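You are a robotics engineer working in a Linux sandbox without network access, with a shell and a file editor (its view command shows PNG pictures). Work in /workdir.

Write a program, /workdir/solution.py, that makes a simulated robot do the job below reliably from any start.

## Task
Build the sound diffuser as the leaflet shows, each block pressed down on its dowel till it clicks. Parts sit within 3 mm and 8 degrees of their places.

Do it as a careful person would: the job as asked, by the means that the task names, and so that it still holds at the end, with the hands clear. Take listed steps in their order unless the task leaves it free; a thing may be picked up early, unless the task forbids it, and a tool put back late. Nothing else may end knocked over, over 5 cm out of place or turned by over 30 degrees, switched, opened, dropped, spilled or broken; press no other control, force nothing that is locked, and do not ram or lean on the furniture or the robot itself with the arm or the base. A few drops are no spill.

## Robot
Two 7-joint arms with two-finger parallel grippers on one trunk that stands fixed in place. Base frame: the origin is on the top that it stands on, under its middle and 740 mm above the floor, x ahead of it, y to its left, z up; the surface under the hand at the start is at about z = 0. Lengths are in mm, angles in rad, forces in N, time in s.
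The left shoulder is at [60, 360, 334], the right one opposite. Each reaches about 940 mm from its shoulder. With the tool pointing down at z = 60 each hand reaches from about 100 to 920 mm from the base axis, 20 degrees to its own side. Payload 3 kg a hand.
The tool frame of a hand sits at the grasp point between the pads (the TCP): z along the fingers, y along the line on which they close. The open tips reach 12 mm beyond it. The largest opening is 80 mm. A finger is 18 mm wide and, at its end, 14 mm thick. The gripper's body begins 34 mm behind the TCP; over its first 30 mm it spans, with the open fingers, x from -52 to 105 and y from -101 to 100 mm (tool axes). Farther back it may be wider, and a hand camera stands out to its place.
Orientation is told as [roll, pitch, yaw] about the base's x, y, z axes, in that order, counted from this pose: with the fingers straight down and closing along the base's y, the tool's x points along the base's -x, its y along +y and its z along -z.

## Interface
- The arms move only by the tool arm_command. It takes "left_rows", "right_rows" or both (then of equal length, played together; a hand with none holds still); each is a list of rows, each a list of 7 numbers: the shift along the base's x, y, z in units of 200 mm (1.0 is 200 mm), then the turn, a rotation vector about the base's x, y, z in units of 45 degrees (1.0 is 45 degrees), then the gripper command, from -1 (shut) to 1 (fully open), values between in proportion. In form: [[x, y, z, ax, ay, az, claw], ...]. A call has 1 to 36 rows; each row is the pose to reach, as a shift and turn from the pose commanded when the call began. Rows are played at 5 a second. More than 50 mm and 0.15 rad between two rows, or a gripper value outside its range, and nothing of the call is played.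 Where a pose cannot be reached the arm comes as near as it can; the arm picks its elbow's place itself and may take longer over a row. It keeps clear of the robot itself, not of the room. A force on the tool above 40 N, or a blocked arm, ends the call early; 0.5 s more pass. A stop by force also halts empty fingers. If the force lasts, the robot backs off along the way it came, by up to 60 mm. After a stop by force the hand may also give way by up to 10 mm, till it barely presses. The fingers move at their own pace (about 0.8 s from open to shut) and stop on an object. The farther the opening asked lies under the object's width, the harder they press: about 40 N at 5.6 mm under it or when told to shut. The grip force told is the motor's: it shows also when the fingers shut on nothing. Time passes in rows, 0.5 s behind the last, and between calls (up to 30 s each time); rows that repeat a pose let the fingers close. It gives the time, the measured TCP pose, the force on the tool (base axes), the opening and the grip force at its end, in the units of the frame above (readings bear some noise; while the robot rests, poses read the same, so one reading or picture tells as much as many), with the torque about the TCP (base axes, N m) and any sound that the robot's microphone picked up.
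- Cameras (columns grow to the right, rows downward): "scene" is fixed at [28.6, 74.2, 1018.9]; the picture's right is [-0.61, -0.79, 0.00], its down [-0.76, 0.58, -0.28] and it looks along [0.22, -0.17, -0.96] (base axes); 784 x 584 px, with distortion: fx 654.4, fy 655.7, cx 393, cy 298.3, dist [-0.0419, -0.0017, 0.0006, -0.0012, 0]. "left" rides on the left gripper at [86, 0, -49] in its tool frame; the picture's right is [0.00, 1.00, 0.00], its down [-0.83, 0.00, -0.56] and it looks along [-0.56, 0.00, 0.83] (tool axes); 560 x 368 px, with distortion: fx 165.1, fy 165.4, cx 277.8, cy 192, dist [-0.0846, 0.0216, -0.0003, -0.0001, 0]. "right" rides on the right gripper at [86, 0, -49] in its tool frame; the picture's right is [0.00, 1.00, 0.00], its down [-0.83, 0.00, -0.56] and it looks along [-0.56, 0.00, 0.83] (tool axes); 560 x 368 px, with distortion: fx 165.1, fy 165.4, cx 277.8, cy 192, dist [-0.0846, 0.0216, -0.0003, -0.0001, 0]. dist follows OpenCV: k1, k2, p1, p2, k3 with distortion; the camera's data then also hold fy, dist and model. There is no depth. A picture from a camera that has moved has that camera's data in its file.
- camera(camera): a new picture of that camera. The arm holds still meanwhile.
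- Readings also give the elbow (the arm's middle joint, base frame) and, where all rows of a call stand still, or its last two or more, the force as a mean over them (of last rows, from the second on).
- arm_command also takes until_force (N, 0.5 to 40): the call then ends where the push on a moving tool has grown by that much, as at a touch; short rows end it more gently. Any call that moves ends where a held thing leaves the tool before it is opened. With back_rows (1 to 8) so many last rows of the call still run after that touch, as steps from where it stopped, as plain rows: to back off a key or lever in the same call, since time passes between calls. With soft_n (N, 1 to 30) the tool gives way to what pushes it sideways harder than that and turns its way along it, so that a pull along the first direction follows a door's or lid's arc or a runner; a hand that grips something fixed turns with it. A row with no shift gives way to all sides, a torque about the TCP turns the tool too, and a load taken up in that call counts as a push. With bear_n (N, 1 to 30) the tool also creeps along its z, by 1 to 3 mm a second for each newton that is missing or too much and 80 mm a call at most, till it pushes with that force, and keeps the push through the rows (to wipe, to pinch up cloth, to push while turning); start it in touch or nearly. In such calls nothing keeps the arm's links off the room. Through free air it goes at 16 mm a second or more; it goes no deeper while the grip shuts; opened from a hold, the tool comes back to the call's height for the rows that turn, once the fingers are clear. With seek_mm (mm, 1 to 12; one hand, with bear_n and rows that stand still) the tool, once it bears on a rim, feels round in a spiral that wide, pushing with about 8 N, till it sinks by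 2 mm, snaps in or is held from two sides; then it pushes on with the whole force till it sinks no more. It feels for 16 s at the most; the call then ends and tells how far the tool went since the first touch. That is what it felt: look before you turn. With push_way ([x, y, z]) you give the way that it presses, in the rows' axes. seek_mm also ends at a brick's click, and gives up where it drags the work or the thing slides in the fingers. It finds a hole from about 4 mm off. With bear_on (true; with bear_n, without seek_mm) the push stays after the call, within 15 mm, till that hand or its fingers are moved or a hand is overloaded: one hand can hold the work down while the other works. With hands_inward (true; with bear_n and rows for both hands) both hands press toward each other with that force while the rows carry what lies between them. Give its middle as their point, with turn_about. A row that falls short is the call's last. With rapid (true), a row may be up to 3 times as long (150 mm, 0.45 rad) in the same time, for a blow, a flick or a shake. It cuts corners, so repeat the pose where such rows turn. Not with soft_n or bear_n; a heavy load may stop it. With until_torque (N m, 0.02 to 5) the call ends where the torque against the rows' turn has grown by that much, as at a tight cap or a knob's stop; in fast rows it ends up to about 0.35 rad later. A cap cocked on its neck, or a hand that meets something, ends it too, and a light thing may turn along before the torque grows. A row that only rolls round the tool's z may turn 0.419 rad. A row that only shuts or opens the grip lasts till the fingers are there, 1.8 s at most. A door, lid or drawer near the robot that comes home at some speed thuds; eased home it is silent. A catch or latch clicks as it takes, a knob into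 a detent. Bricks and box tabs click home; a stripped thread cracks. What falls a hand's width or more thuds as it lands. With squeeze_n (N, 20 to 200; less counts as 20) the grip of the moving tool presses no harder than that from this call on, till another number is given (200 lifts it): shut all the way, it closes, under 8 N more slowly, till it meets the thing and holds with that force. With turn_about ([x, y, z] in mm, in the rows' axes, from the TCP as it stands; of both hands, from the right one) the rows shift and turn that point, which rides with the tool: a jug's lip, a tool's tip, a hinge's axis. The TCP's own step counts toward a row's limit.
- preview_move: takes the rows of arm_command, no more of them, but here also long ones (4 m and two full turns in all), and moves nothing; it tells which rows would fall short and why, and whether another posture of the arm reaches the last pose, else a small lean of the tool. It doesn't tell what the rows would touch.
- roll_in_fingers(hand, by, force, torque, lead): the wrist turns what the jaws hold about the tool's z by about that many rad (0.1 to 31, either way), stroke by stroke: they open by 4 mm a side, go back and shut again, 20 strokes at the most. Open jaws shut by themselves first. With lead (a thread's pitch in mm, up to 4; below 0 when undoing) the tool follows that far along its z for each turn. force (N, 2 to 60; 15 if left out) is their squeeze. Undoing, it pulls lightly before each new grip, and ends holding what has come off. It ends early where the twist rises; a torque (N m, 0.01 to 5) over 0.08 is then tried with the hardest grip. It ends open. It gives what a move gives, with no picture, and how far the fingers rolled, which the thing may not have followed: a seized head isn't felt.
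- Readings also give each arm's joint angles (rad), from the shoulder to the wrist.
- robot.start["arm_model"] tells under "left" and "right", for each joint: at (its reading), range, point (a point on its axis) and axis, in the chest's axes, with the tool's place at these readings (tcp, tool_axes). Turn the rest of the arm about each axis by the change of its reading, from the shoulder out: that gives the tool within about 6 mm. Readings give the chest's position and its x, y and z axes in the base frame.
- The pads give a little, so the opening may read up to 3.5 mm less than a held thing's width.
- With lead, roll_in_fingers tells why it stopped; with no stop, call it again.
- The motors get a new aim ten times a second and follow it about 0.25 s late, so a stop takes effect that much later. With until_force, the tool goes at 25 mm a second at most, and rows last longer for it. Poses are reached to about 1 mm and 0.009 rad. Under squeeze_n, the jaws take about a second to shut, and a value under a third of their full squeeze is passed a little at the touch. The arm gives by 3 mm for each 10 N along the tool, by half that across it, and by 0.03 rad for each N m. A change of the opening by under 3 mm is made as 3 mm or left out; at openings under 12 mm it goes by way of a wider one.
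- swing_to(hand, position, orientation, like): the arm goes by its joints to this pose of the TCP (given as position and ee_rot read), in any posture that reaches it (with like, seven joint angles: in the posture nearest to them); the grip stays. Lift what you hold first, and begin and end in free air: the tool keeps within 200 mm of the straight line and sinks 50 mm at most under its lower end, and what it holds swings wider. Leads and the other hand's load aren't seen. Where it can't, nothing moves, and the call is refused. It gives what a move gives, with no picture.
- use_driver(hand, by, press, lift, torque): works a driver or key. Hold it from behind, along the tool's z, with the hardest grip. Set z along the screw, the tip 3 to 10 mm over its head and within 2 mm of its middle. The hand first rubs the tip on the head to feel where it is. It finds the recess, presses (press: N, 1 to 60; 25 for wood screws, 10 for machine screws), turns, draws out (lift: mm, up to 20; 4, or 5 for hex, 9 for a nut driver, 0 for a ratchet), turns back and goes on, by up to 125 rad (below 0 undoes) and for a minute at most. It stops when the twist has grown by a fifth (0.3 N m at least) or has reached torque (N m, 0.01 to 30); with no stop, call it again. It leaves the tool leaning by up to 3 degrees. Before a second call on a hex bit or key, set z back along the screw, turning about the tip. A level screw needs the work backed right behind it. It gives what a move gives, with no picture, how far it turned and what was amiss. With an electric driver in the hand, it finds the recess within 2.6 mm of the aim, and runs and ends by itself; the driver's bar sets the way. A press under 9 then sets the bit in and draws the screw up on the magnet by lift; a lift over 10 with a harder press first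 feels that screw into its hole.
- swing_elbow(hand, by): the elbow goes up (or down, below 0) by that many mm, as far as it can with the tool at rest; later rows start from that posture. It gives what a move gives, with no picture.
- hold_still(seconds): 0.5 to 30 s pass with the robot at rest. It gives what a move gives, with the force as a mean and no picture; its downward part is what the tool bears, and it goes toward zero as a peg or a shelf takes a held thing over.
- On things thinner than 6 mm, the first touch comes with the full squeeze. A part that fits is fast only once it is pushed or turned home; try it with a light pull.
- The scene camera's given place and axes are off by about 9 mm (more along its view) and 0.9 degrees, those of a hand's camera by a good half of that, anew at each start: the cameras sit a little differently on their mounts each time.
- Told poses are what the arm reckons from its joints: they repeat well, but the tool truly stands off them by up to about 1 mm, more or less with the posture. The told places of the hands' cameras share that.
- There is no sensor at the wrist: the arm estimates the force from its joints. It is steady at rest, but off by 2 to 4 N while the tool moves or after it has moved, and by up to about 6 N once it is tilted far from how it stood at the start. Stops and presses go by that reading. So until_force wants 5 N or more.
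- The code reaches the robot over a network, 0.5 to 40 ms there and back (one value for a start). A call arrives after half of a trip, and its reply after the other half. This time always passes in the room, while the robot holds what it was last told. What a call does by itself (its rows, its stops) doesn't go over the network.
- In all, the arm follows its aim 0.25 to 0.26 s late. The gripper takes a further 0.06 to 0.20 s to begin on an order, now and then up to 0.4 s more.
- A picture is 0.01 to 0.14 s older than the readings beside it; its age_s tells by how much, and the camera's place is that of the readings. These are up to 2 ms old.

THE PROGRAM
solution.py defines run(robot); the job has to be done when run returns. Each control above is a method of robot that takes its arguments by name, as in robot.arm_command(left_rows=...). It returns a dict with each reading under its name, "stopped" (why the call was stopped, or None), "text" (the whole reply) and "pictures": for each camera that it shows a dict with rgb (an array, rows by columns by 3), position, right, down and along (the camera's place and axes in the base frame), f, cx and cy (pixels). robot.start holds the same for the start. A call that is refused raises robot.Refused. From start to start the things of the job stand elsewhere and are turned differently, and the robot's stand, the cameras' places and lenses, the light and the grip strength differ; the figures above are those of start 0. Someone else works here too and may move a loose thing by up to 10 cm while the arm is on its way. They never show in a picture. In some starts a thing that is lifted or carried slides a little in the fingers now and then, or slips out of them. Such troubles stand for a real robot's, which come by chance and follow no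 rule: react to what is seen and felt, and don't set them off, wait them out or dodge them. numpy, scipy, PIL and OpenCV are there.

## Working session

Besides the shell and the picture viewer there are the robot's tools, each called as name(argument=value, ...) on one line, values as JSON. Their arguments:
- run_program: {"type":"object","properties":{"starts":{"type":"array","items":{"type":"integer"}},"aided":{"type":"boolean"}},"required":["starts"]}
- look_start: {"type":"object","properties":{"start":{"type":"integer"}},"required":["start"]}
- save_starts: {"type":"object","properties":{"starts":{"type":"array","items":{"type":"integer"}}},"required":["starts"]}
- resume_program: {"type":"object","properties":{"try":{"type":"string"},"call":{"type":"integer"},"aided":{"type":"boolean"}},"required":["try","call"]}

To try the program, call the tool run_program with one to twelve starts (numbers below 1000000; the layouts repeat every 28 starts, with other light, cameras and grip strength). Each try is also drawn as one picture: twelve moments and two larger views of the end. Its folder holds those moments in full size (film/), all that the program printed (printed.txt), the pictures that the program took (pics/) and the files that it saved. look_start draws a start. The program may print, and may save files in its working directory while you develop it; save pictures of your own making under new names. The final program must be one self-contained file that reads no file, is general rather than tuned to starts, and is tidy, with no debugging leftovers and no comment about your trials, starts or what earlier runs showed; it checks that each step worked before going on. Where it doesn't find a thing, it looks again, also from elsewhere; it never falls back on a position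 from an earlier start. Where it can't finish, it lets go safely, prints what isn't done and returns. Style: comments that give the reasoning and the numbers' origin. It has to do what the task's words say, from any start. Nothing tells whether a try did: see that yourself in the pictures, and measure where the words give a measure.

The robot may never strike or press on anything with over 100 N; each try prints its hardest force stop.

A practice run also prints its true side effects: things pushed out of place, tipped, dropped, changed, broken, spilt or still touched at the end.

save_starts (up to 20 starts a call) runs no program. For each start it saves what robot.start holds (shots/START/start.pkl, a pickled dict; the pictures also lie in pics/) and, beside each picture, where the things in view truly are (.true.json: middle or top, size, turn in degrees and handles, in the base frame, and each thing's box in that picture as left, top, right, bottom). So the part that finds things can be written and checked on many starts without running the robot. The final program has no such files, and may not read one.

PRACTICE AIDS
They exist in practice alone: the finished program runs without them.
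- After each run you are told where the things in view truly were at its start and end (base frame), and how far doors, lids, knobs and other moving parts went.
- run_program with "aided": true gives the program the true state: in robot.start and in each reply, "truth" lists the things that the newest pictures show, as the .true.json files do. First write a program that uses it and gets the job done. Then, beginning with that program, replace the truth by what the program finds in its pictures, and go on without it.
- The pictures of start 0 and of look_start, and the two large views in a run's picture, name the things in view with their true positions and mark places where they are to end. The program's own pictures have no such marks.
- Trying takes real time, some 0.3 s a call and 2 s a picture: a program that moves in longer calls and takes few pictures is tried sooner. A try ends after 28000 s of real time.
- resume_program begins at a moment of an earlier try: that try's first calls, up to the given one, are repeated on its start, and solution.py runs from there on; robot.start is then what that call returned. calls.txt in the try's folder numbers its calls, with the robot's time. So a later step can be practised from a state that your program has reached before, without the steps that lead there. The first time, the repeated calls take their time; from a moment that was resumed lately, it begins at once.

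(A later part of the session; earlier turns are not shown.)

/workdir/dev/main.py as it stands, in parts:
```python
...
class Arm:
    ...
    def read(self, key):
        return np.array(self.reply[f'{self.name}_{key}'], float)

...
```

```bash
cd /workdir; cat src/e_job.py
```

```text
# ---------------------------------------------------------------------------------------- the job

# Places of the left hand's camera (x, y, z, yaw and tilt in degrees); the right hand's are their mirror images.
# The overview covers the bench from above, the side views add its near corners from elsewhere.
OVERVIEW = [(340, 330, 390, 0, 25), (290, 0, 420, 0, 25), (290, -130, 380, -60, 20), (170, -60, 340, -90, 10)]
SIDE_VIEWS = [(330, 160, 330, 0, 10), (220, 570, 360, 50, 25)]
# These are counted from the board's middle and face three ways, which sets the mount's error apart.
AROUND_BOARD = [(0, 60, 250, -90, 10), (50, 0, 250, -160, 10), (-40, 0, 240, 0, 0)]
TOUCH = 10      # N; the force reading is off by up to 6 N while the tool moves
LIKELY = 0.3    # least score of a block in the pictures


class Builder:
    def __init__(self, robot):
        self.robot = robot
        self.arms = [Arm(robot, 'right'), Arm(robot, 'left')]
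        self.arm = None     # the arm at work; the other one is parked
        self.bench = Bench(self.arms)
        self.grip = None    # the grip by which a block is held just now
        self.hold = None    # and that block, in the tool frame

    # ---- getting about

    def to_gate(self, arm):
        """The gate between work and parking place is higher than the leaflet and clear of the arm's column."""
        gate = np.array([420, arm.side * 560, 400, arm.side * 0.5, 0, 0])
        arm.opening = 80.0
        if arm.facing is not None:      # by the joints, so that the work begins in the usual posture
            arm.swing(arm.solve(gate[None])[1][0])
            arm.facing = None
        else:
            way = self.bench.route(arm, arm.pose, gate, gripper(80) + FITTINGS) if arm is self.arm else None
            arm.travel(*(way or [arm.pose + UP * max(0, gate[2] - arm.pose[2]), gate]))

    def park(self, arm, work=(260, 0)):
        """Reach out to the arm's own side, with the shoulder's narrow side towards the other hand's work."""
        if arm.facing is None:
            self.to_gate(arm)
        facing = arm.bearing(np.array(work))
        # The first joint points at the work or away from it, whichever is nearer to the arm's own side. The
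        # upper arm leans away from the work, and the third joint turns the forearm out to the side.
        first = wrap(0.7 - arm.side * facing, np.pi) - 0.7
        lean, third = -0.4 * np.cos(first + arm.side * facing), -np.pi / 2 - first
        arm.swing(np.array([first, lean, third, 1.85 - lean * np.cos(third), 0, 1.3, 0]))
        arm.facing = facing
        if arm is self.arm:
            self.arm = None

    def use(self, arm, work=(260, 0)):
        """Give the bench to this arm. The other's shoulder is in the way of work within 260 mm of its column."""
        other = next(other for other in self.arms if other is not arm)
        work = np.array(work[:2])
        if other.facing is None or (np.linalg.norm(work - other.shoulder[:2]) < 260
                                    and abs(other.bearing(work) - other.facing) > 0.3):
            self.park(other, work)
        if arm is not self.arm:
            self.to_gate(arm)
            self.arm = arm

    def by_turns(self):
        return sorted(self.arms, key=lambda arm: arm is not self.arm)

    def look_from(self, stations, origin=(0, 0)):
        arm, views = self.arm, []
        arm.opening = 80.0
        for x, y, z, yaw, tilt in stations:
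            pose = np.array([origin[0] + x, origin[1] + arm.side * y, z, arm.side * np.radians(yaw), 0, np.radians(tilt)])
            pose[:3] -= tool_axes(pose) @ CAMERA
            way = self.bench.route(arm, arm.pose, pose, gripper(80) + FITTINGS)
            if way and arm.can_follow(way):
                arm.travel(*way)
                views.append(arm.look())
        return views

    # ---- finding things

    def get_bearings(self):
        """Calibrate both cameras on the board, read the leaflet and list the blocks."""
        bench, views = self.bench, []
        for arm in self.arms:
            self.use(arm)
            for stations in (OVERVIEW, SIDE_VIEWS + OVERVIEW, OVERVIEW):
                own = self.look_from(stations)[-len(OVERVIEW):]
                count, place = max((find_dowels(view) for view in own[1:]), key=lambda found: found[0])
                if count > 10:
                    own += self.look_from(AROUND_BOARD, place)
                    place = calibrate(own[1:], place)
                    if place is not None:
                        break
            else:
                raise Trouble('the backboard was not found')
            views += own
        bench.board = Board(place)
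        for arm in self.arms[::-1] + [None]:
            leaflet = read_leaflet(views)
            if leaflet and self.suits_dowels(leaflet[0], views):
                break
            if arm is None:
                raise Trouble('the leaflet could not be read')
            self.use(arm)
            views += self.look_from([(x, y, 330, yaw, 25) for x, y, yaw in ((300, 0, -90), (300, -150, -120), (330, 100, -60))])
        bench.board.design, bench.leaflet = leaflet[0], [leaflet[1]]
        self.survey(views)

    def suits_dowels(self, design, views):
        """Whether the cells that the plan leaves empty are just those without a dowel."""
        board = self.bench.board
        dowels = CELLS @ turn(board.place[2]).T + [*board.place[:2], DOWEL_TOP - 1]
        colours = np.array([view.colour(dowels) + 8 for view in views[-len(AROUND_BOARD):] if view.sees(dowels).all()])
        if not len(colours):
            return True
        warm = np.log(colours[..., 0] / colours[..., 2]).mean(0)
        empty = np.array([kind is None for kind in design])
        return not empty.all() and warm[empty].max(initial=-np.inf) < warm[~empty].min()

    def survey(self, views=()):
        """List the loose blocks anew, with more pictures from other places as long as one is missing."""
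        views = list(views)
        if views and self.take_stock(views):
            return
        first, second = self.by_turns()
        stations = [(first, OVERVIEW), (first, SIDE_VIEWS), (second, SIDE_VIEWS + OVERVIEW)]
        for arm, places in stations[bool(views):]:
            self.use(arm)
            views += self.look_from(places)
            if self.take_stock(views):
                return

    def take_stock(self, views):
        """Returns whether every block that the plan still needs was found."""
        bench, board = self.bench, self.bench.board
        close = sorted(views, key=lambda view: np.linalg.norm(view.eye[:2] - board.place[:2]))[:3]
        if not board.follow(close, [], 8) and not board.follow(close[:1], [], 105):
            return False
        seated, blocks = board.blocks(), []
        for kind in reversed(HEIGHT):   # tall ones first, as they hide the low ones
            found = []
            for block in candidates(views, kind, seated + blocks) if board.open_cells(kind) else []:
                taken = bench.leaflet + seated + blocks + found
                if block.score > LIKELY and all(box.gap(block) > -4 for box in taken):
                    found.append(block)
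            blocks += found[:len(board.open_cells(kind))]
        for block in blocks:
            for earlier in bench.blocks:    # a block that hasn't moved has its hole where it had it
                along = earlier.axes[:, 2] @ block.axes[:, 2]
                if np.linalg.norm(earlier.centre - block.centre) < 4 and abs(along) > 0.9:
                    block.sure = min(earlier.sure, 2) * np.sign(along)
            find_hole(block, views, seated + [other for other in blocks if other is not block])
        bench.blocks = blocks
        sheet = bench.leaflet[0]
        columns = np.array([arm.shoulder[:2] for arm in self.arms])
        spots = flat_spots(views, blocks, [board.slab(), *seated, sheet], np.array([*columns, *(box.centre[:2] for box in blocks + [sheet])]))
        bench.spots = spots[np.linalg.norm(spots[:, None, :2] - columns, axis=-1).min(1) > 190]
        return len(blocks) == sum(len(board.open_cells(kind)) for kind in HEIGHT)

    def look_for_hole(self, block):
        """Look at the ends of a lying block till it is clear which of them has the hole."""
        others = self.bench.others(block) + self.bench.board.blocks()
        ends = [block.centre + 160 * end * block.axes[:, 2] for end in (1, -1)]
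        for arm, (x, y, _), yaw in itertools.product(self.by_turns(), ends, (0, -90)):
            if block.sure >= 1:
                return
            self.use(arm)
            for view in self.look_from([(x, arm.side * y, 230, yaw, 25)]):
                seen = follow(block, view, others)
                find_hole(seen, [view], others)
                block.axes, block.sure = seen.axes, seen.sure

    # ---- one move

    def checked(self, move):
        """Find the move's waypoints, and ask the robot whether its arm can follow them."""
        grip, arm, route = move.grip, move.grip.arm, self.bench.route
        move.way_on = route(arm, grip.pose, move.pose, gripper(grip.width) + FITTINGS + [grip.hold])
        if move.way_on is None or not self.bench.within_reach(arm, np.array([grip.pose, move.pose])).all():
            return False
        self.use(arm, grip.pose)
        move.way_in = route(arm, arm.pose, grip.pose, gripper(80) + FITTINGS)
        if move.way_in is None:
            return False
        way = [*move.way_in, grip.pose, move.way_on[0]]
        if arm.can_follow(way + move.way_on[1:] + [move.pose]):
            return True
        self.bench.failed.append((arm, move.pose if arm.can_follow(way) else grip.pose))
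        return False

    def pick(self, move):
        """Go down on the block in stages, with a picture at each, since someone may move it meanwhile."""
        grip, arm, bench = move.grip, self.arm, self.bench
        block, hold, pose = grip.block, grip.hold, grip.pose
        others = bench.others(block) + bench.board.blocks()
        arm.opening = grip.opening
        bench.failed.append((arm, pose))    # till it has worked
        arm.travel(*move.way_in)
        over_top = block.top + 10 - placed(gripper(grip.opening)[:4], pose[None]).bottom.min()
        for height in (over_top, 0, None):
            block = follow(block, arm.look(), others)
            if block.score < LIKELY or np.linalg.norm(block.centre - grip.block.centre) > 8:
                raise Trouble(f'a {block.kind} block is no longer where it was')
            pose = pose_for(hold, block, pose)
            if height is None:
                break
            arm.travel(pose + UP * (arm.pose[2] - pose[2]))
            if not arm.move(pose + UP * height, step=5, until_force=TOUCH) and arm.pose[2] > pose[2] + 2.5:
                raise Trouble(f'the hand met something on its way down to a {block.kind} block')
        if np.linalg.norm(pose[:2] - arm.pose[:2]) > 3.5:
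            raise Trouble(f'a {block.kind} block moved between the fingers')
        arm.set_opening(0)
        if abs(arm.read('gripper_width') + 0.5 - grip.width) > 1.5:     # the pads give by about half a millimetre
            arm.set_opening(grip.opening)
            raise Trouble(f'the fingers did not close squarely on a {block.kind} block')
        # The fingers centre the block and square it up; only its place along the pads is left to chance.
        hold.centre = block.held_at(arm.measured()).centre * [1, 0, 1]
        self.grip, self.hold = grip, hold
        bench.blocks.remove(grip.block)
        bench.failed.pop()

    def held_block(self):
        pose = self.arm.measured()
        return self.hold.carried(pose[:3], tool_axes(pose))

    def check_hold(self):
        """Take a picture and measure how the block sits in the fingers, where it may slide or swivel."""
        if self.arm.read('gripper_width') < self.grip.width - 10:
            raise Trouble(f'a {self.hold.kind} block slipped out of the fingers')
        view, pose, block = self.arm.look(), self.arm.measured(), self.held_block()
        axes = tool_axes(pose)
        shifts = grid(-16, 17, -16, 17, 0, 1.5).reshape(-1, 3)[:, [0, 2, 1]] @ axes.T
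        spins = np.outer(np.arange(-8, 9) * 0.04, axes[:, 1])
        stayed = refine(block, [view], [], (1, 0.7, 1, 0.003, 0.008, 0.003), axes)
        slid = refine(scan(block, [view], [], shifts, spins), [view], [], (2, 0.7, 2, 0.003, 0.04, 0.003), axes)
        found = slid if slid.score > stayed.score + 0.1 else stayed
        if found.score > LIKELY:
            self.hold = found.held_at(pose)
        return view

    def let_go(self, opening):
        """Open, and rise clear. Returns the block as it should now stand."""
        block = self.held_block()
        self.arm.set_opening(opening)
        self.grip = self.hold = None
        self.arm.rise(raised(self.arm.pose, gripper(80) + FITTINGS)[2])
        return block

    def put_down(self, move):
        arm, bench = self.arm, self.bench
        target = move.grip.hold.carried(move.pose[:3], tool_axes(move.pose))
        bench.failed.append((arm, move.pose))   # till it has worked
        clear = arm.move(move.pose + UP * 30, step=5, until_force=TOUCH)
        self.check_hold()
        pose = pose_for(self.hold, target, move.pose)
        if clear:   # the last leg aims below the bench and ends at the touch
            arm.travel(pose + UP * (arm.pose[2] - pose[2]))
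            arm.move(pose - UP * 8, step=2.5, until_force=TOUCH)
        if not -6 < self.held_block().bottom < 8:   # a tray's floor is at 4 mm, its rim at 12
            raise Trouble(f'a {target.kind} block found no flat place to stand')
        bench.failed.pop()
        target.centre = self.let_go(move.grip.width + 16).centre
        block = follow(target, arm.look(), bench.blocks + bench.board.blocks())
        if block.score < LIKELY:
            raise Trouble(f'a {block.kind} block did not stay where it was put')
        bench.blocks.append(block)

    def aim(self, move):
        """The tool's pose with the block on its seat, from one picture of both the block and the board."""
        board = self.bench.board
        view = self.check_hold()
        if not board.follow([view], self.bench.blocks + [self.held_block()], 6):
            board.follow([view], self.bench.blocks + [self.held_block()], 105)
            raise Trouble('the board is no longer where it was')
        seat = board.block(move.cell)
        sideways = move.grip.hold.carried(move.pose[:3], tool_axes(move.pose)).axes[:, 0] @ seat.axes
        seat.axes = seat.axes @ turn(np.round(np.arctan2(sideways[1], sideways[0]) / (np.pi / 2)) * np.pi / 2)
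        return pose_for(self.hold, seat, move.pose)

    def push(self, force):
        """Push straight down up to that force. Returns how far the block then stands above the board."""
        self.arm.move(self.arm.pose - UP * (self.held_block().bottom - BOARD_TOP + 14), step=2.5, until_force=force)
        return self.held_block().bottom - BOARD_TOP

    def insert(self, move):
        """Lower the block between its neighbours onto the dowel, and press till it clicks."""
        arm, board = self.arm, self.bench.board
        dowel = DOWEL_TOP - BOARD_TOP
        way = [np.r_[0.7 * away, height + past, 0, 0, 0] for height, away in board.rims(move.cell) for past in (5, -3)]
        way += [UP * (dowel + 5), UP * -4]
        self.bench.failed.append((arm, move.pose))  # till it has worked
        seat = self.aim(move)
        arm.travel(seat + way[0] + UP * (arm.pose[2] - seat[2] - way[0][2]))
        arm.move(seat + way[0] + 3 * UP, step=5, until_force=TOUCH)
        arm.clicked = False
        for attempt in range(7):
            # If it didn't go in, the aim is off by more than the picture shows: try round about.
            seat = self.aim(move) + np.r_[0.8 * RING[3 * attempt % 8] * (attempt > 0), 0, 0, 0]
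            arm.travel(seat + way[0])
            arm.move(*(seat + offset for offset in way[1:]), step=2.5, until_force=12)
            short = self.held_block().bottom - BOARD_TOP
            if short > dowel + 4 and attempt > 1:       # again on a neighbour's rim: feel for the gap
                arm.play(np.tile(arm.pose, (3, 1)), bear_n=14, seek_mm=3, push_way=[0, 0, -1])
                short = self.push(12)
            if 5 < short < dowel + 4:                   # on the dowel's chamfer it may just need another push
                short = self.push(16)
            if 5 < short < dowel + 4:                   # on its tip: feel for the hole
                arm.play(np.tile(arm.pose, (3, 1)), bear_n=16, seek_mm=3, push_way=[0, 0, -1])
                short = self.held_block().bottom - BOARD_TOP
            for force in (26, 34):                      # the catch takes at 20 to 30 N
                if short <= 5 and not arm.clicked:
                    self.push(force)
            if arm.clicked:
                break
            arm.rise(seat[2] + way[0][2])
        else:
            raise Trouble(f'a {self.hold.kind} block would not go down on its dowel')
        self.bench.failed.pop()
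        block = self.let_go(move.grip.width + 4)
        board.seated.add(move.cell)
        view = arm.look()
        board.follow([view], self.bench.blocks, 10)
        if not self.is_seated(move.cell, [view]):
            board.seated.remove(move.cell)
            raise Trouble(f'a {block.kind} block is not on its dowel after the click')

    def is_seated(self, cell, views):
        """Whether the pictures show the cell's block within the 3 mm and 8 degrees that the task allows."""
        board = self.bench.board
        block = board.block(cell)
        others = [board.block(other) for other in board.seated - {cell}] + self.bench.blocks
        found = refine(block, views, others, (1, 1, 1, 1e-3, 1e-3, 0.03))
        return (found.score > LIKELY and np.linalg.norm(found.centre - block.centre) < 3
                and found.axes[:, 0] @ block.axes[:, 0] > np.cos(np.radians(8)))

    def carry(self, move):
        self.arm.travel(*move.way_on)
        if move.cell is None:
            self.put_down(move)
        else:
            self.insert(move)

    def clear_hand(self, at_once=False):
        """After trouble: rise, and put down what the fingers may still hold, on a free spot or at once."""
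        arm = self.arm
        if self.grip and arm.read('gripper_width') < self.grip.width - 10:
            self.grip = self.hold = None
        if not self.grip:
            arm.rise(raised(arm.pose, gripper(80) + FITTINGS)[2])
            return
        parts = gripper(self.grip.width) + FITTINGS + [self.hold]
        arm.rise(raised(arm.pose, parts)[2])
        for move in self.bench.onto_spots(self.grip) * (not at_once):
            move.way_on = self.bench.route(arm, arm.pose, move.pose, parts)
            if move.way_on and arm.can_follow([*move.way_on, move.pose]):
                self.carry(move)
                return
        arm.move(arm.pose - UP * self.held_block().bottom, step=3, until_force=TOUCH)
        self.let_go(self.grip.width + 8)

    # ---- the whole

    def advance(self, kind):
        blocks = [block for block in self.bench.blocks if block.kind == kind]
        for block in blocks:
            if abs(block.axes[2, 2]) < 0.5:
                self.look_for_hole(block)
        moves = self.bench.moves(blocks)
        move = next(filter(self.checked, itertools.islice(moves, 150)), None)
        if move is None:
            self.bench.failed.clear()
            raise Trouble(f'no {kind} block can be taken')
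        self.pick(move)
        self.carry(move)

    def build(self):
        self.get_bearings()
        board, troubles, upset = self.bench.board, 0, False
        for _ in range(80):     # 18 blocks, a few second grips, and ample spare
            kind = next((kind for kind in HEIGHT if board.open_cells(kind)), None)
            if kind is None:
                return
            try:
                if upset:
                    self.clear_hand()
                    self.survey()
                    upset = False
                before = len(board.seated)
                self.advance(kind)
                troubles *= len(board.seated) == before
            except (Trouble, self.robot.Refused) as trouble:
                print(f'{trouble}; looking again')
                troubles, upset = troubles + 1, True
                if troubles == 8:
                    break
        raise Trouble(f'the {kind} blocks could not all be put on')

    def finish(self):
        """Let go, look the work over and take the hands clear. Returns the cells that lack their block."""
        board, views = self.bench.board, []
        for attempt in range(4):
            try:
                if self.arm:
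                    self.clear_hand(at_once=attempt > 1)
                    if board and board.design:
                        views = self.look_from([(0, 0, 330, 0, 10), (0, 0, 330, -90, 10)], board.place)
                    self.park(self.arm)
            except (Trouble, self.robot.Refused) as trouble:
                print(trouble)
        if not board or not board.design:
            return None
        if views:
            board.follow(views, [], 10)
        return [cell for cell, kind in enumerate(board.design)
                if kind and (cell not in board.seated or views and not self.is_seated(cell, views))]


def run(robot):
    builder = Builder(robot)
    try:
        builder.build()
    except (Trouble, robot.Refused) as trouble:
        print(f'Stopping: {trouble}.')
    lacking = builder.finish()
    if lacking is None:
        print('Not done: no block is on the board.')
    elif lacking:
        design = builder.bench.board.design
        print('Not done:', ', '.join(f'{design[cell]} block in row {cell // 5 + 1}, column {cell % 5 + 1}' for cell in lacking))
    else:
        print('Done: every block has clicked onto its dowel.')
```

```bash
cd /workdir; cat src/debug.py src/mk.sh src/sub.py; cat dev/lp.py dev/st.py dev/h2.py dev/b1.py; ls runs; ls dev
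```

```text
# ======== development logging
import pickle as _pk, time as _tm, copy as _cp, sys as _sys, traceback as _tb
np.set_printoptions(precision=2, suppress=True, linewidth=200)
_LOG, _PICS, _B = open('trace.txt', 'w'), [], [None]
def _p(*a): print(*a, file=_LOG, flush=True)
def _wrap(cls, name, after):
    f = getattr(cls, name)
    def g(self, *a, **k):
        t = _tm.process_time(); r = f(self, *a, **k); after(self, r, _tm.process_time() - t, *a, **k); return r
    setattr(cls, name, g)
def _play(s, r, t, poses, **k):
    extra = [l for l in s.reply['text'].split('\n') if l.startswith('heard') or 'reach' in l or 'went since' in l]
    _p('   %6.1f %s' % (s.reply['time'], s.name[0]), len(poses), poses[-1], k or '', 'err', (s.measured() - poses[-1])[:4] * [1, 1, 1, 57.3], 'F', s.read('contact_force'), 'w', s.read('gripper_width'), (s.reply['stopped'] or '')[11:90].replace('the force on the tool changed by as much as was asked; the c', 'F').replace(' hand', ''), extra or '')
_wrap(Arm, 'play', _play)
_wrap(Arm, 'swing', lambda s, r, t, a: _p('   swing', s.name, a, s.read('joint angles'), s.reply['stopped']))
def _look(s):
    r = s.robot.camera(camera=s.name); picture = r['pictures'][s.name]; pose = s.measured(); b = _B[0]
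    _PICS.append(dict(pic=picture, pose=pose, width=float(s.read('gripper_width')), arm=s.name, cal=s.calibration, truth=r.get('truth'), by=_sys._getframe(1).f_code.co_name, up=_sys._getframe(2).f_code.co_name,
                      board=_cp.deepcopy(b.bench.board), blocks=_cp.deepcopy(b.bench.blocks), hold=_cp.deepcopy(b.hold), leaflet=b.bench.leaflet, spots=b.bench.spots, time=s.reply['time']))
    _p('   pic', len(_PICS) - 1, _PICS[-1]['by'])
    return View(picture, s.calibration, [part.carried(pose[:3], tool_axes(pose)) for part in gripper(s.read('gripper_width'))])
Arm.look = _look
def _can(s, waypoints):
    t = s.robot.preview_move(**s.rows(spaced([s.pose, *waypoints], 200, 0.8)[:36]))['text']
    if not t.startswith('every'): _p('   PREVIEW', s.name, np.array(waypoints).round(2).tolist(), s.read('joint angles'), t[25:200])
    return t.startswith('every row is in reach')
Arm.can_follow = _can
_lg = Builder.let_go
def _let(s, opening):
    if s.arm.clicked and opening < 45:
        b = s.held_block(); v = s.arm.look(); ax = tool_axes(s.arm.measured()); bd = _cp.deepcopy(s.bench.board)
        f = _refine(b, [v], [], (1, 0.7, 1, 0.003, 0.008, 0.003), ax); _bf(bd, [v], s.bench.blocks + [f], 10); c = _M[0].cell
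        flat = turn(s.arm.pose[3]) @ DOWN
        _p('  BIAS', s.arm.name, b.kind, 'tilt %.2f' % s.arm.pose[5], 'kin', (b.centre - bd.block(c).centre) @ flat, 'pic', (f.centre - bd.block(c).centre) @ flat, '%.2f' % f.score)
    return _lg(s, opening)
Builder.let_go = _let; _bf = Board.follow; _M = [None]
_follow = follow
def follow(block, view, others):
    r = _follow(block, view, others); _p('  follow', r.kind, r.centre, 'd', r.centre - block.centre, 'score %.2f sure %.1f' % (r.score, r.sure)); return r
_held = Block.held_at
def _hold(s, r, t): _p('  hold', s.hold.centre, 'pitch %.2f' % np.degrees(wrap(np.arctan2(*s.hold.axes[[0, 2], int(np.abs(s.hold.axes[1]).argmin())]), np.pi / 2)), 'score %.2f' % s.hold.score)
_last = [0]; _refine = refine
def refine(*a, **k):
    r = _refine(*a, **k); _last[0] = r.score; return r
_wrap(Builder, 'check_hold', _hold)
_wrap(Board, 'follow', lambda s, r, t, *a: _p('  board', s.place * [1, 1, 57.3], r, '%.1fs' % t))
_wrap(Builder, 'is_seated', lambda s, r, t, c, v: _p('  seated', c, r, '%.2f' % _last[0]))
_wrap(Builder, 'take_stock', lambda s, r, t, v: _p('STOCK', r, len(v), '%.0fs' % t, ' '.join('%s(%d,%d,%d)%s%.2f/%.1f' % (b.kind[0], *b.centre, '' if b.axes[2, 2] > .9 else 'L' if b.axes[2, 2] > -.9 else 'U', b.score, b.sure) for b in s.bench.blocks)))
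_pick = Builder.pick; _T = [0]
def _pk2(s, m):
    _M[0] = m; g = m.grip; _p('MOVE', g.arm.name, g.block.kind, g.block.centre, g.pose, g.opening, '->', m.cell, m.pose, 'cost %.1f' % g.cost, 'cpu %.0f' % _tm.process_time()); return _pick(s, m)
Builder.pick = _pk2
_init = Builder.__init__
def _i(s, r): _B[0] = s; _init(s, r)
Builder.__init__ = _i
_ti = Trouble.__init__
def _t(s, *a): _p('TROUBLE', *a); _ti(s, *a)
Trouble.__init__ = _t
_run = run
def run(robot):
    try: _run(robot)
    finally: _pk.dump(_flat(_PICS), open('pics.pkl', 'wb'))
def _flat(o):
    if isinstance(o, (Box, Board, Calibration)): return {'__': type(o).__name__, **_flat(vars(o))}
    if isinstance(o, dict): return {k: _flat(v) for k, v in o.items()}
    if isinstance(o, list): return [_flat(v) for v in o]
    return o
#!/bin/sh
cd /workdir/src
cat a_geometry.py b_vision.py c_arm.py d_plan.py e_job.py > ../dev/main.py
if [ "$1" = final ]; then cp ../dev/main.py ../solution.py; else cat ../dev/main.py debug.py > ../solution.py; fi
python -m pyflakes ../dev/main.py 2>/dev/null
python -c "import ast;ast.parse(open('/workdir/solution.py').read())"
def sub(p,*pairs):
    p='/workdir/src/'+p; s=open(p).read()
    for a,b in zip(pairs[::2],pairs[1::2]):
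        assert s.count(a)==1,(s.count(a),a)
        s=s.replace(a,b)
    open(p,'w').write(s)
import pickle,sys,numpy as np,cv2
sys.path.insert(0,'/workdir/tmp')
from main import *
from sheet import sheet
np.set_printoptions(precision=2,suppress=True,linewidth=200)
def un(o):
    if isinstance(o,dict) and '__' in o:
        x=object.__new__(globals()[o['__']]); x.__dict__.update({k:un(v) for k,v in o.items() if k!='__'}); return x
    if isinstance(o,dict): return {k:un(v) for k,v in o.items()}
    if isinstance(o,list): return [un(v) for v in o]
    return o
def load(run): return un(pickle.load(open(f'/workdir/runs/{run}/pics.pkl','rb')))
def view(p): return View(p['pic'],p['cal'],[part.carried(p['pose'][:3],tool_axes(p['pose'])) for part in gripper(p['width'])])
def draw(p,boxes=(),scale=2,gamma=.6,board=False,crop=None):
    v=view(p); im=cv2.resize(p['pic']['rgb'][...,::-1],None,fx=scale,fy=scale,interpolation=cv2.INTER_CUBIC); im=np.ascontiguousarray((255*(im/255.)**gamma).astype(np.uint8))
    def dots(P,c):
        for u,w in (v.project(P)+.5)*scale-.5: cv2.circle(im,(int(round(u)),int(round(w))),0,c,1)
    for b in boxes:
        P,W=b.edges(2); dots(P[v.sees(P,[b])],(0,255,0))
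    if board:
        P,W,bx=p['board'].model([])(p['board'].place); dots(P[v.sees(P,bx+list(boxes))],(255,0,255))
    if crop: im=im[crop[1]*scale:crop[3]*scale,crop[0]*scale:crop[2]*scale].copy()
    return im
def held(p): return p['hold'].carried(p['pose'][:3],tool_axes(p['pose']))
_un=un
def un(o):
    x=_un(o)
    if isinstance(x,Block): x.half=np.array([SIDE,SIDE,HEIGHT[x.kind]])/2
    return x
import sys,re,numpy as np
def nums(s): return [float(x) for x in re.findall(r'-?\d+\.?\d*',s)]
for r in sys.argv[1:]:
    print('==',r)
    T=open(f'/workdir/runs/{r}/trace.txt').read().split('MOVE ')[1:]
    for m in T:
        L=m.split('\n'); h=L[0]
        cell=re.search(r'-> (\w+)',h).group(1); br=re.findall(r'\[([^\]]*)\]',h)
        g=nums(br[1]); b=nums(br[0])
        pushes=[]
        for l in L:
            k=re.search(r"'until_force': (\d+)",l)
            if k and int(k.group(1))>10: pushes.append(k.group(1)+('*' if 'snap' in l else ''))
            if 'seek_mm' in l: pushes.append('S'+('*' if 'snap' in l else ''))
        boards=[nums(l)[:3] for l in L if l.startswith('  board')]
        holds=[nums(l) for l in L if l.startswith('  hold')]
        bias=[re.findall(r'\[([^\]]*)\]',l)[0] for l in L if 'BIAS' in l]
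        tr=[l[8:48] for l in L if l.startswith('TROUBLE')]
        d=np.array(boards[-1])-boards[0] if boards else None
        print(h.split()[0][0],h.split()[1].ljust(5),'(%4d,%4d)'%tuple(b[:2]),'t%3d'%round(g[5]*57.3),cell.rjust(4),' '.join('%.0f,%.0f/%.0f:%.2f'%(x[0],x[2],x[3],x[4]) for x in holds[:3]),'|',' '.join(pushes),'| board',np.round(d,1) if d is not None and cell!='None' else '',' '.join(bias[0].split()) if bias else '',tr or '')
from lp import *
import time
D=pickle.load(open('../data/hold.pkl','rb'))
def faces(block,view,others=()):
    pts=[]
    for k,s in itertools.product(range(3),(1,-1)):
        n=s*block.axes[:,k]
        if n@unit(view.eye-block.centre-n*block.half[k])>0.15:
            loc=np.array(list(itertools.product(*[[s*h] if j==k else np.linspace(3-h,h-3,7) for j,h in enumerate(block.half)])))
            pts.append(block.centre+loc@block.axes.T)
    pts=np.vstack(pts); return pts[view.sees(pts,others)]
def terms(b,v):
    pts=faces(b,v)
    if len(pts)<5: return b.score,0,1
    return b.score,likeness(v,pts,b.kind).mean(),np.linalg.norm(lookup(v.edge_map,v.project(pts)),axis=-1).mean()
def hyps(block,v,pose,K=4):
    ax=tool_axes(pose); pad=pose[:3]+ax[:,2]*PADS; fw=np.cross(ax[:,1],[0,0,1])
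    shifts=np.array([fw*a+[0,0,-d] for a in np.arange(-4.5,4.6,1.5) for d in np.arange(-4.5,16,1.5)])
    out=[refine(block,[v],[],(1.5,.7,1.5,.003,.015,.003),ax)]
    for a in np.arange(-3,4)*.1:
        R=cv2.Rodrigues(ax[:,1]*a)[0]; c=Block(block.kind,pad+R@(block.centre-pad),R@block.axes)
        out.append(refine(scan(c,[v],[],shifts,np.outer([-.033,0,.033],ax[:,1])),[v],[],(2,.7,2,.003,.04,.003),ax))
    return out
if __name__=='__main__':
    rng=np.random.default_rng(0); res=[]; t0=time.time()
    for r,i,pic,mount,col,pose,w,kind,c,A,sc in D:
        v=view(dict(pic=pic,cal=Calibration(mount,col),pose=pose,width=w)); ax=tool_axes(pose); pad=pose[:3]+ax[:,2]*PADS
        for mode in range(3):
            sh=[rng.normal(0,.7,3),rng.normal(0,1.3,3),rng.normal(0,1.3,3)+[0,0,rng.uniform(2,12)]][mode]; sh-=ax[:,1]*(sh@ax[:,1])
            R=cv2.Rodrigues(ax[:,1]*rng.normal(0,[.01,.04,.1][mode]))[0]
            prior=Block(kind,pad+R@(c-pad)+sh,R@A)
            H=hyps(prior,v,pose)
            bot=lambda b:b.centre-b.axes[:,2]*b.half[2]
            tb=Block(kind,c,A)
            res.append((r,i,mode,kind,[(*terms(h,v),np.linalg.norm(h.centre-prior.centre),np.linalg.norm(bot(h)-bot(tb))) for h in H]))
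    pickle.dump(res,open('../tmp/h2.pkl','wb')); print(time.time()-t0)
from lp import *
import copy
out=[]
for r in sys.argv[1:]:
    P=load(r); prev=None
    for i,p in enumerate(P):
        if not(p['by']=='check_hold' and p['up']=='aim' or p['by']=='insert'): continue
        stage='after' if p['by']=='insert' else 'high' if P[i-1]['by']=='pick' else 'low'
        t=[t for t in p['truth'] if 'board' in t['name']]
        if not t: continue
        v=view(p); b=p['board']; oth=p['blocks']+([held(p)] if p['hold'] else []); m=b.model(oth); sp=(2,2,.02,.7,.003,.003)
        tp=np.r_[t[0]['centre'][:2],np.radians(t[0]['yaw']+90)]
        n,a=max((fit([v],m,[*g,0,0,0],sp) for g in (tp,b.place)),key=lambda r:r[1])
        lat=max(fit([v],m,[*(n[:3]+turn(n[2])@[dx*39,dy*39,0]),0,0,0],sp)[1] for dx,dy in((1,0),(-1,0),(0,1),(0,-1)))
        off=[fit([v],m,[*(n[:3]+turn(n[2])@[dx*10,dy*10,0]),0,0,0],sp) for dx,dy in((1,0),(-1,0),(0,1),(0,-1))]
        off=max([o[1] for o in off if np.linalg.norm(o[0][:2]-n[:2])>3] or [0])
        out.append((stage,len(b.seated),a,lat,off,np.linalg.norm(n[:2]-tp[:2])))
for st in('high','low','after'):
    for lo,hi in((0,3),(4,9),(10,18)):
        o=np.array([x[2:] for x in out if x[0]==st and lo<=x[1]<=hi]); print(st,lo,len(o),'right',np.percentile(o[:,0],[0,10,50,100]),'lattice',np.percentile(o[:,1],[50,100]),'off',np.percentile(o[:,2],[50,100]),'err',np.percentile(o[:,3],[50,100]),'ratio',(o[:,1]/o[:,0]).max().round(2))
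003_start0
004_start0
005_start0
006_start1
007_start14
007_start22
008_start1
008_start12
008_start14
008_start15
008_start18
008_start20
008_start22
008_start25
008_start4
008_start9
009_start0
009_start10
009_start11
009_start2
009_start3
009_start5
009_start6
009_start7
009_start8
010_start13
010_start16
010_start17
010_start19
010_start21
010_start23
010_start24
010_start26
010_start27
011_start0
012_start0
013_start0
014_start0
015_start0
016_start0
017_start0
018_start0
018_start17
018_start2
018_start5
b1.py
c1.py
c2.py
c3.py
c3l.py
c4.py
c5.py
c6.py
d1.py
d2.py
d3.py
d4.py
data.py
h1.py
h2.py
h3.py
h4.py
kin.py
lp.py
main.py
o1.py
o2.py
o3.py
o4.py
o5.py
o6.py
o7.py
o8.py
p1.py
p2.py
p3.py
st.py
t1.py
t10.py
t11.py
t12.py
t2.py
t3.py
t4.py
t5.py
t6.py
t7.py
t8.py
t9.py
```

```bash
cd /workdir/dev; python - <<'E'
import re
s=open('b1.py').read()
s=s.replace("stage='after' if p['by']=='insert' else 'high' if P[i-1]['by']=='pick' else 'low'","stage='after' if p['by']=='insert' else 'high' if P[i-1]['by']=='pick' else 'low'")
s=s.replace("        t=[t for t in p['truth'] if 'board' in t['name']]\n        if not t: continue\n","        t=[t for t in p['truth'] or [] if 'board' in t['name']]\n        if not t: nt+=1; t=[dict(centre=p['board'].place,yaw=np.degrees(p['board'].place[2])-90)]\n")
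s=s.replace("out=[]","out=[];nt=0")
s=s.replace("for st in('high'","print(len(out),nt)\nfor st in('high'")
s=s.replace("o=np.array([x[2:] for x in out if x[0]==st and lo<=x[1]<=hi]); print","o=np.array([x[2:] for x in out if x[0]==st and lo<=x[1]<=hi])\n        if len(o): print")
open('b1.py','w').write(s)
E
time python b1.py 018_start2 018_start17 018_start5
```

```text
54 0
after 0 9 right [0.53 0.54 0.57 0.61] lattice [0.36 0.42] off [0.3  0.33] err [0.73 1.72] ratio 0.75
after 4 18 right [0.53 0.54 0.61 0.68] lattice [0.26 0.31] off [0.31 0.35] err [0.99 1.64] ratio 0.53
after 10 27 right [0.56 0.62 0.67 0.78] lattice [0.26 0.39] off [0.36 0.43] err [0.91 3.1 ] ratio 0.53
real	0m25.327s
user	0m24.862s
sys	0m0.460s
```

```bash
cd /workdir/dev; sed -i "s/if not(p\['by'\]=='check_hold' and p\['up'\]=='aim' or p\['by'\]=='insert'): continue/if not(p['by']=='check_hold' and p['board'].slab().distance(held(p).centre*[1,1,0])==0): continue/" b1.py; time python b1.py 018_start2 018_start17 018_start5
```

```text
117 0
high 0 14 right [0.48 0.49 0.56 0.61] lattice [0.37 0.45] off [0.28 0.34] err [0.82 1.57] ratio 0.86
high 4 18 right [0.55 0.59 0.64 0.69] lattice [0.28 0.34] off [0.32 0.37] err [0.86 2.36] ratio 0.51
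high 10 23 right [0.62 0.64 0.7  0.84] lattice [0.28 0.36] off [0.37 0.48] err [1.16 2.61] ratio 0.49
low 0 21 right [0.26 0.41 0.51 0.57] lattice [0.36 0.46] off [0.23 0.29] err [0.71 1.65] ratio 0.95
low 4 17 right [0.44 0.54 0.58 0.67] lattice [0.27 0.38] off [0.27 0.36] err [1.04 2.  ] ratio 0.69
low 10 24 right [0.57 0.62 0.68 0.83] lattice [0.28 0.35] off [0.36 0.47] err [1.02 2.25] ratio 0.5
real	0m42.051s
user	0m41.837s
sys	0m0.380s
```

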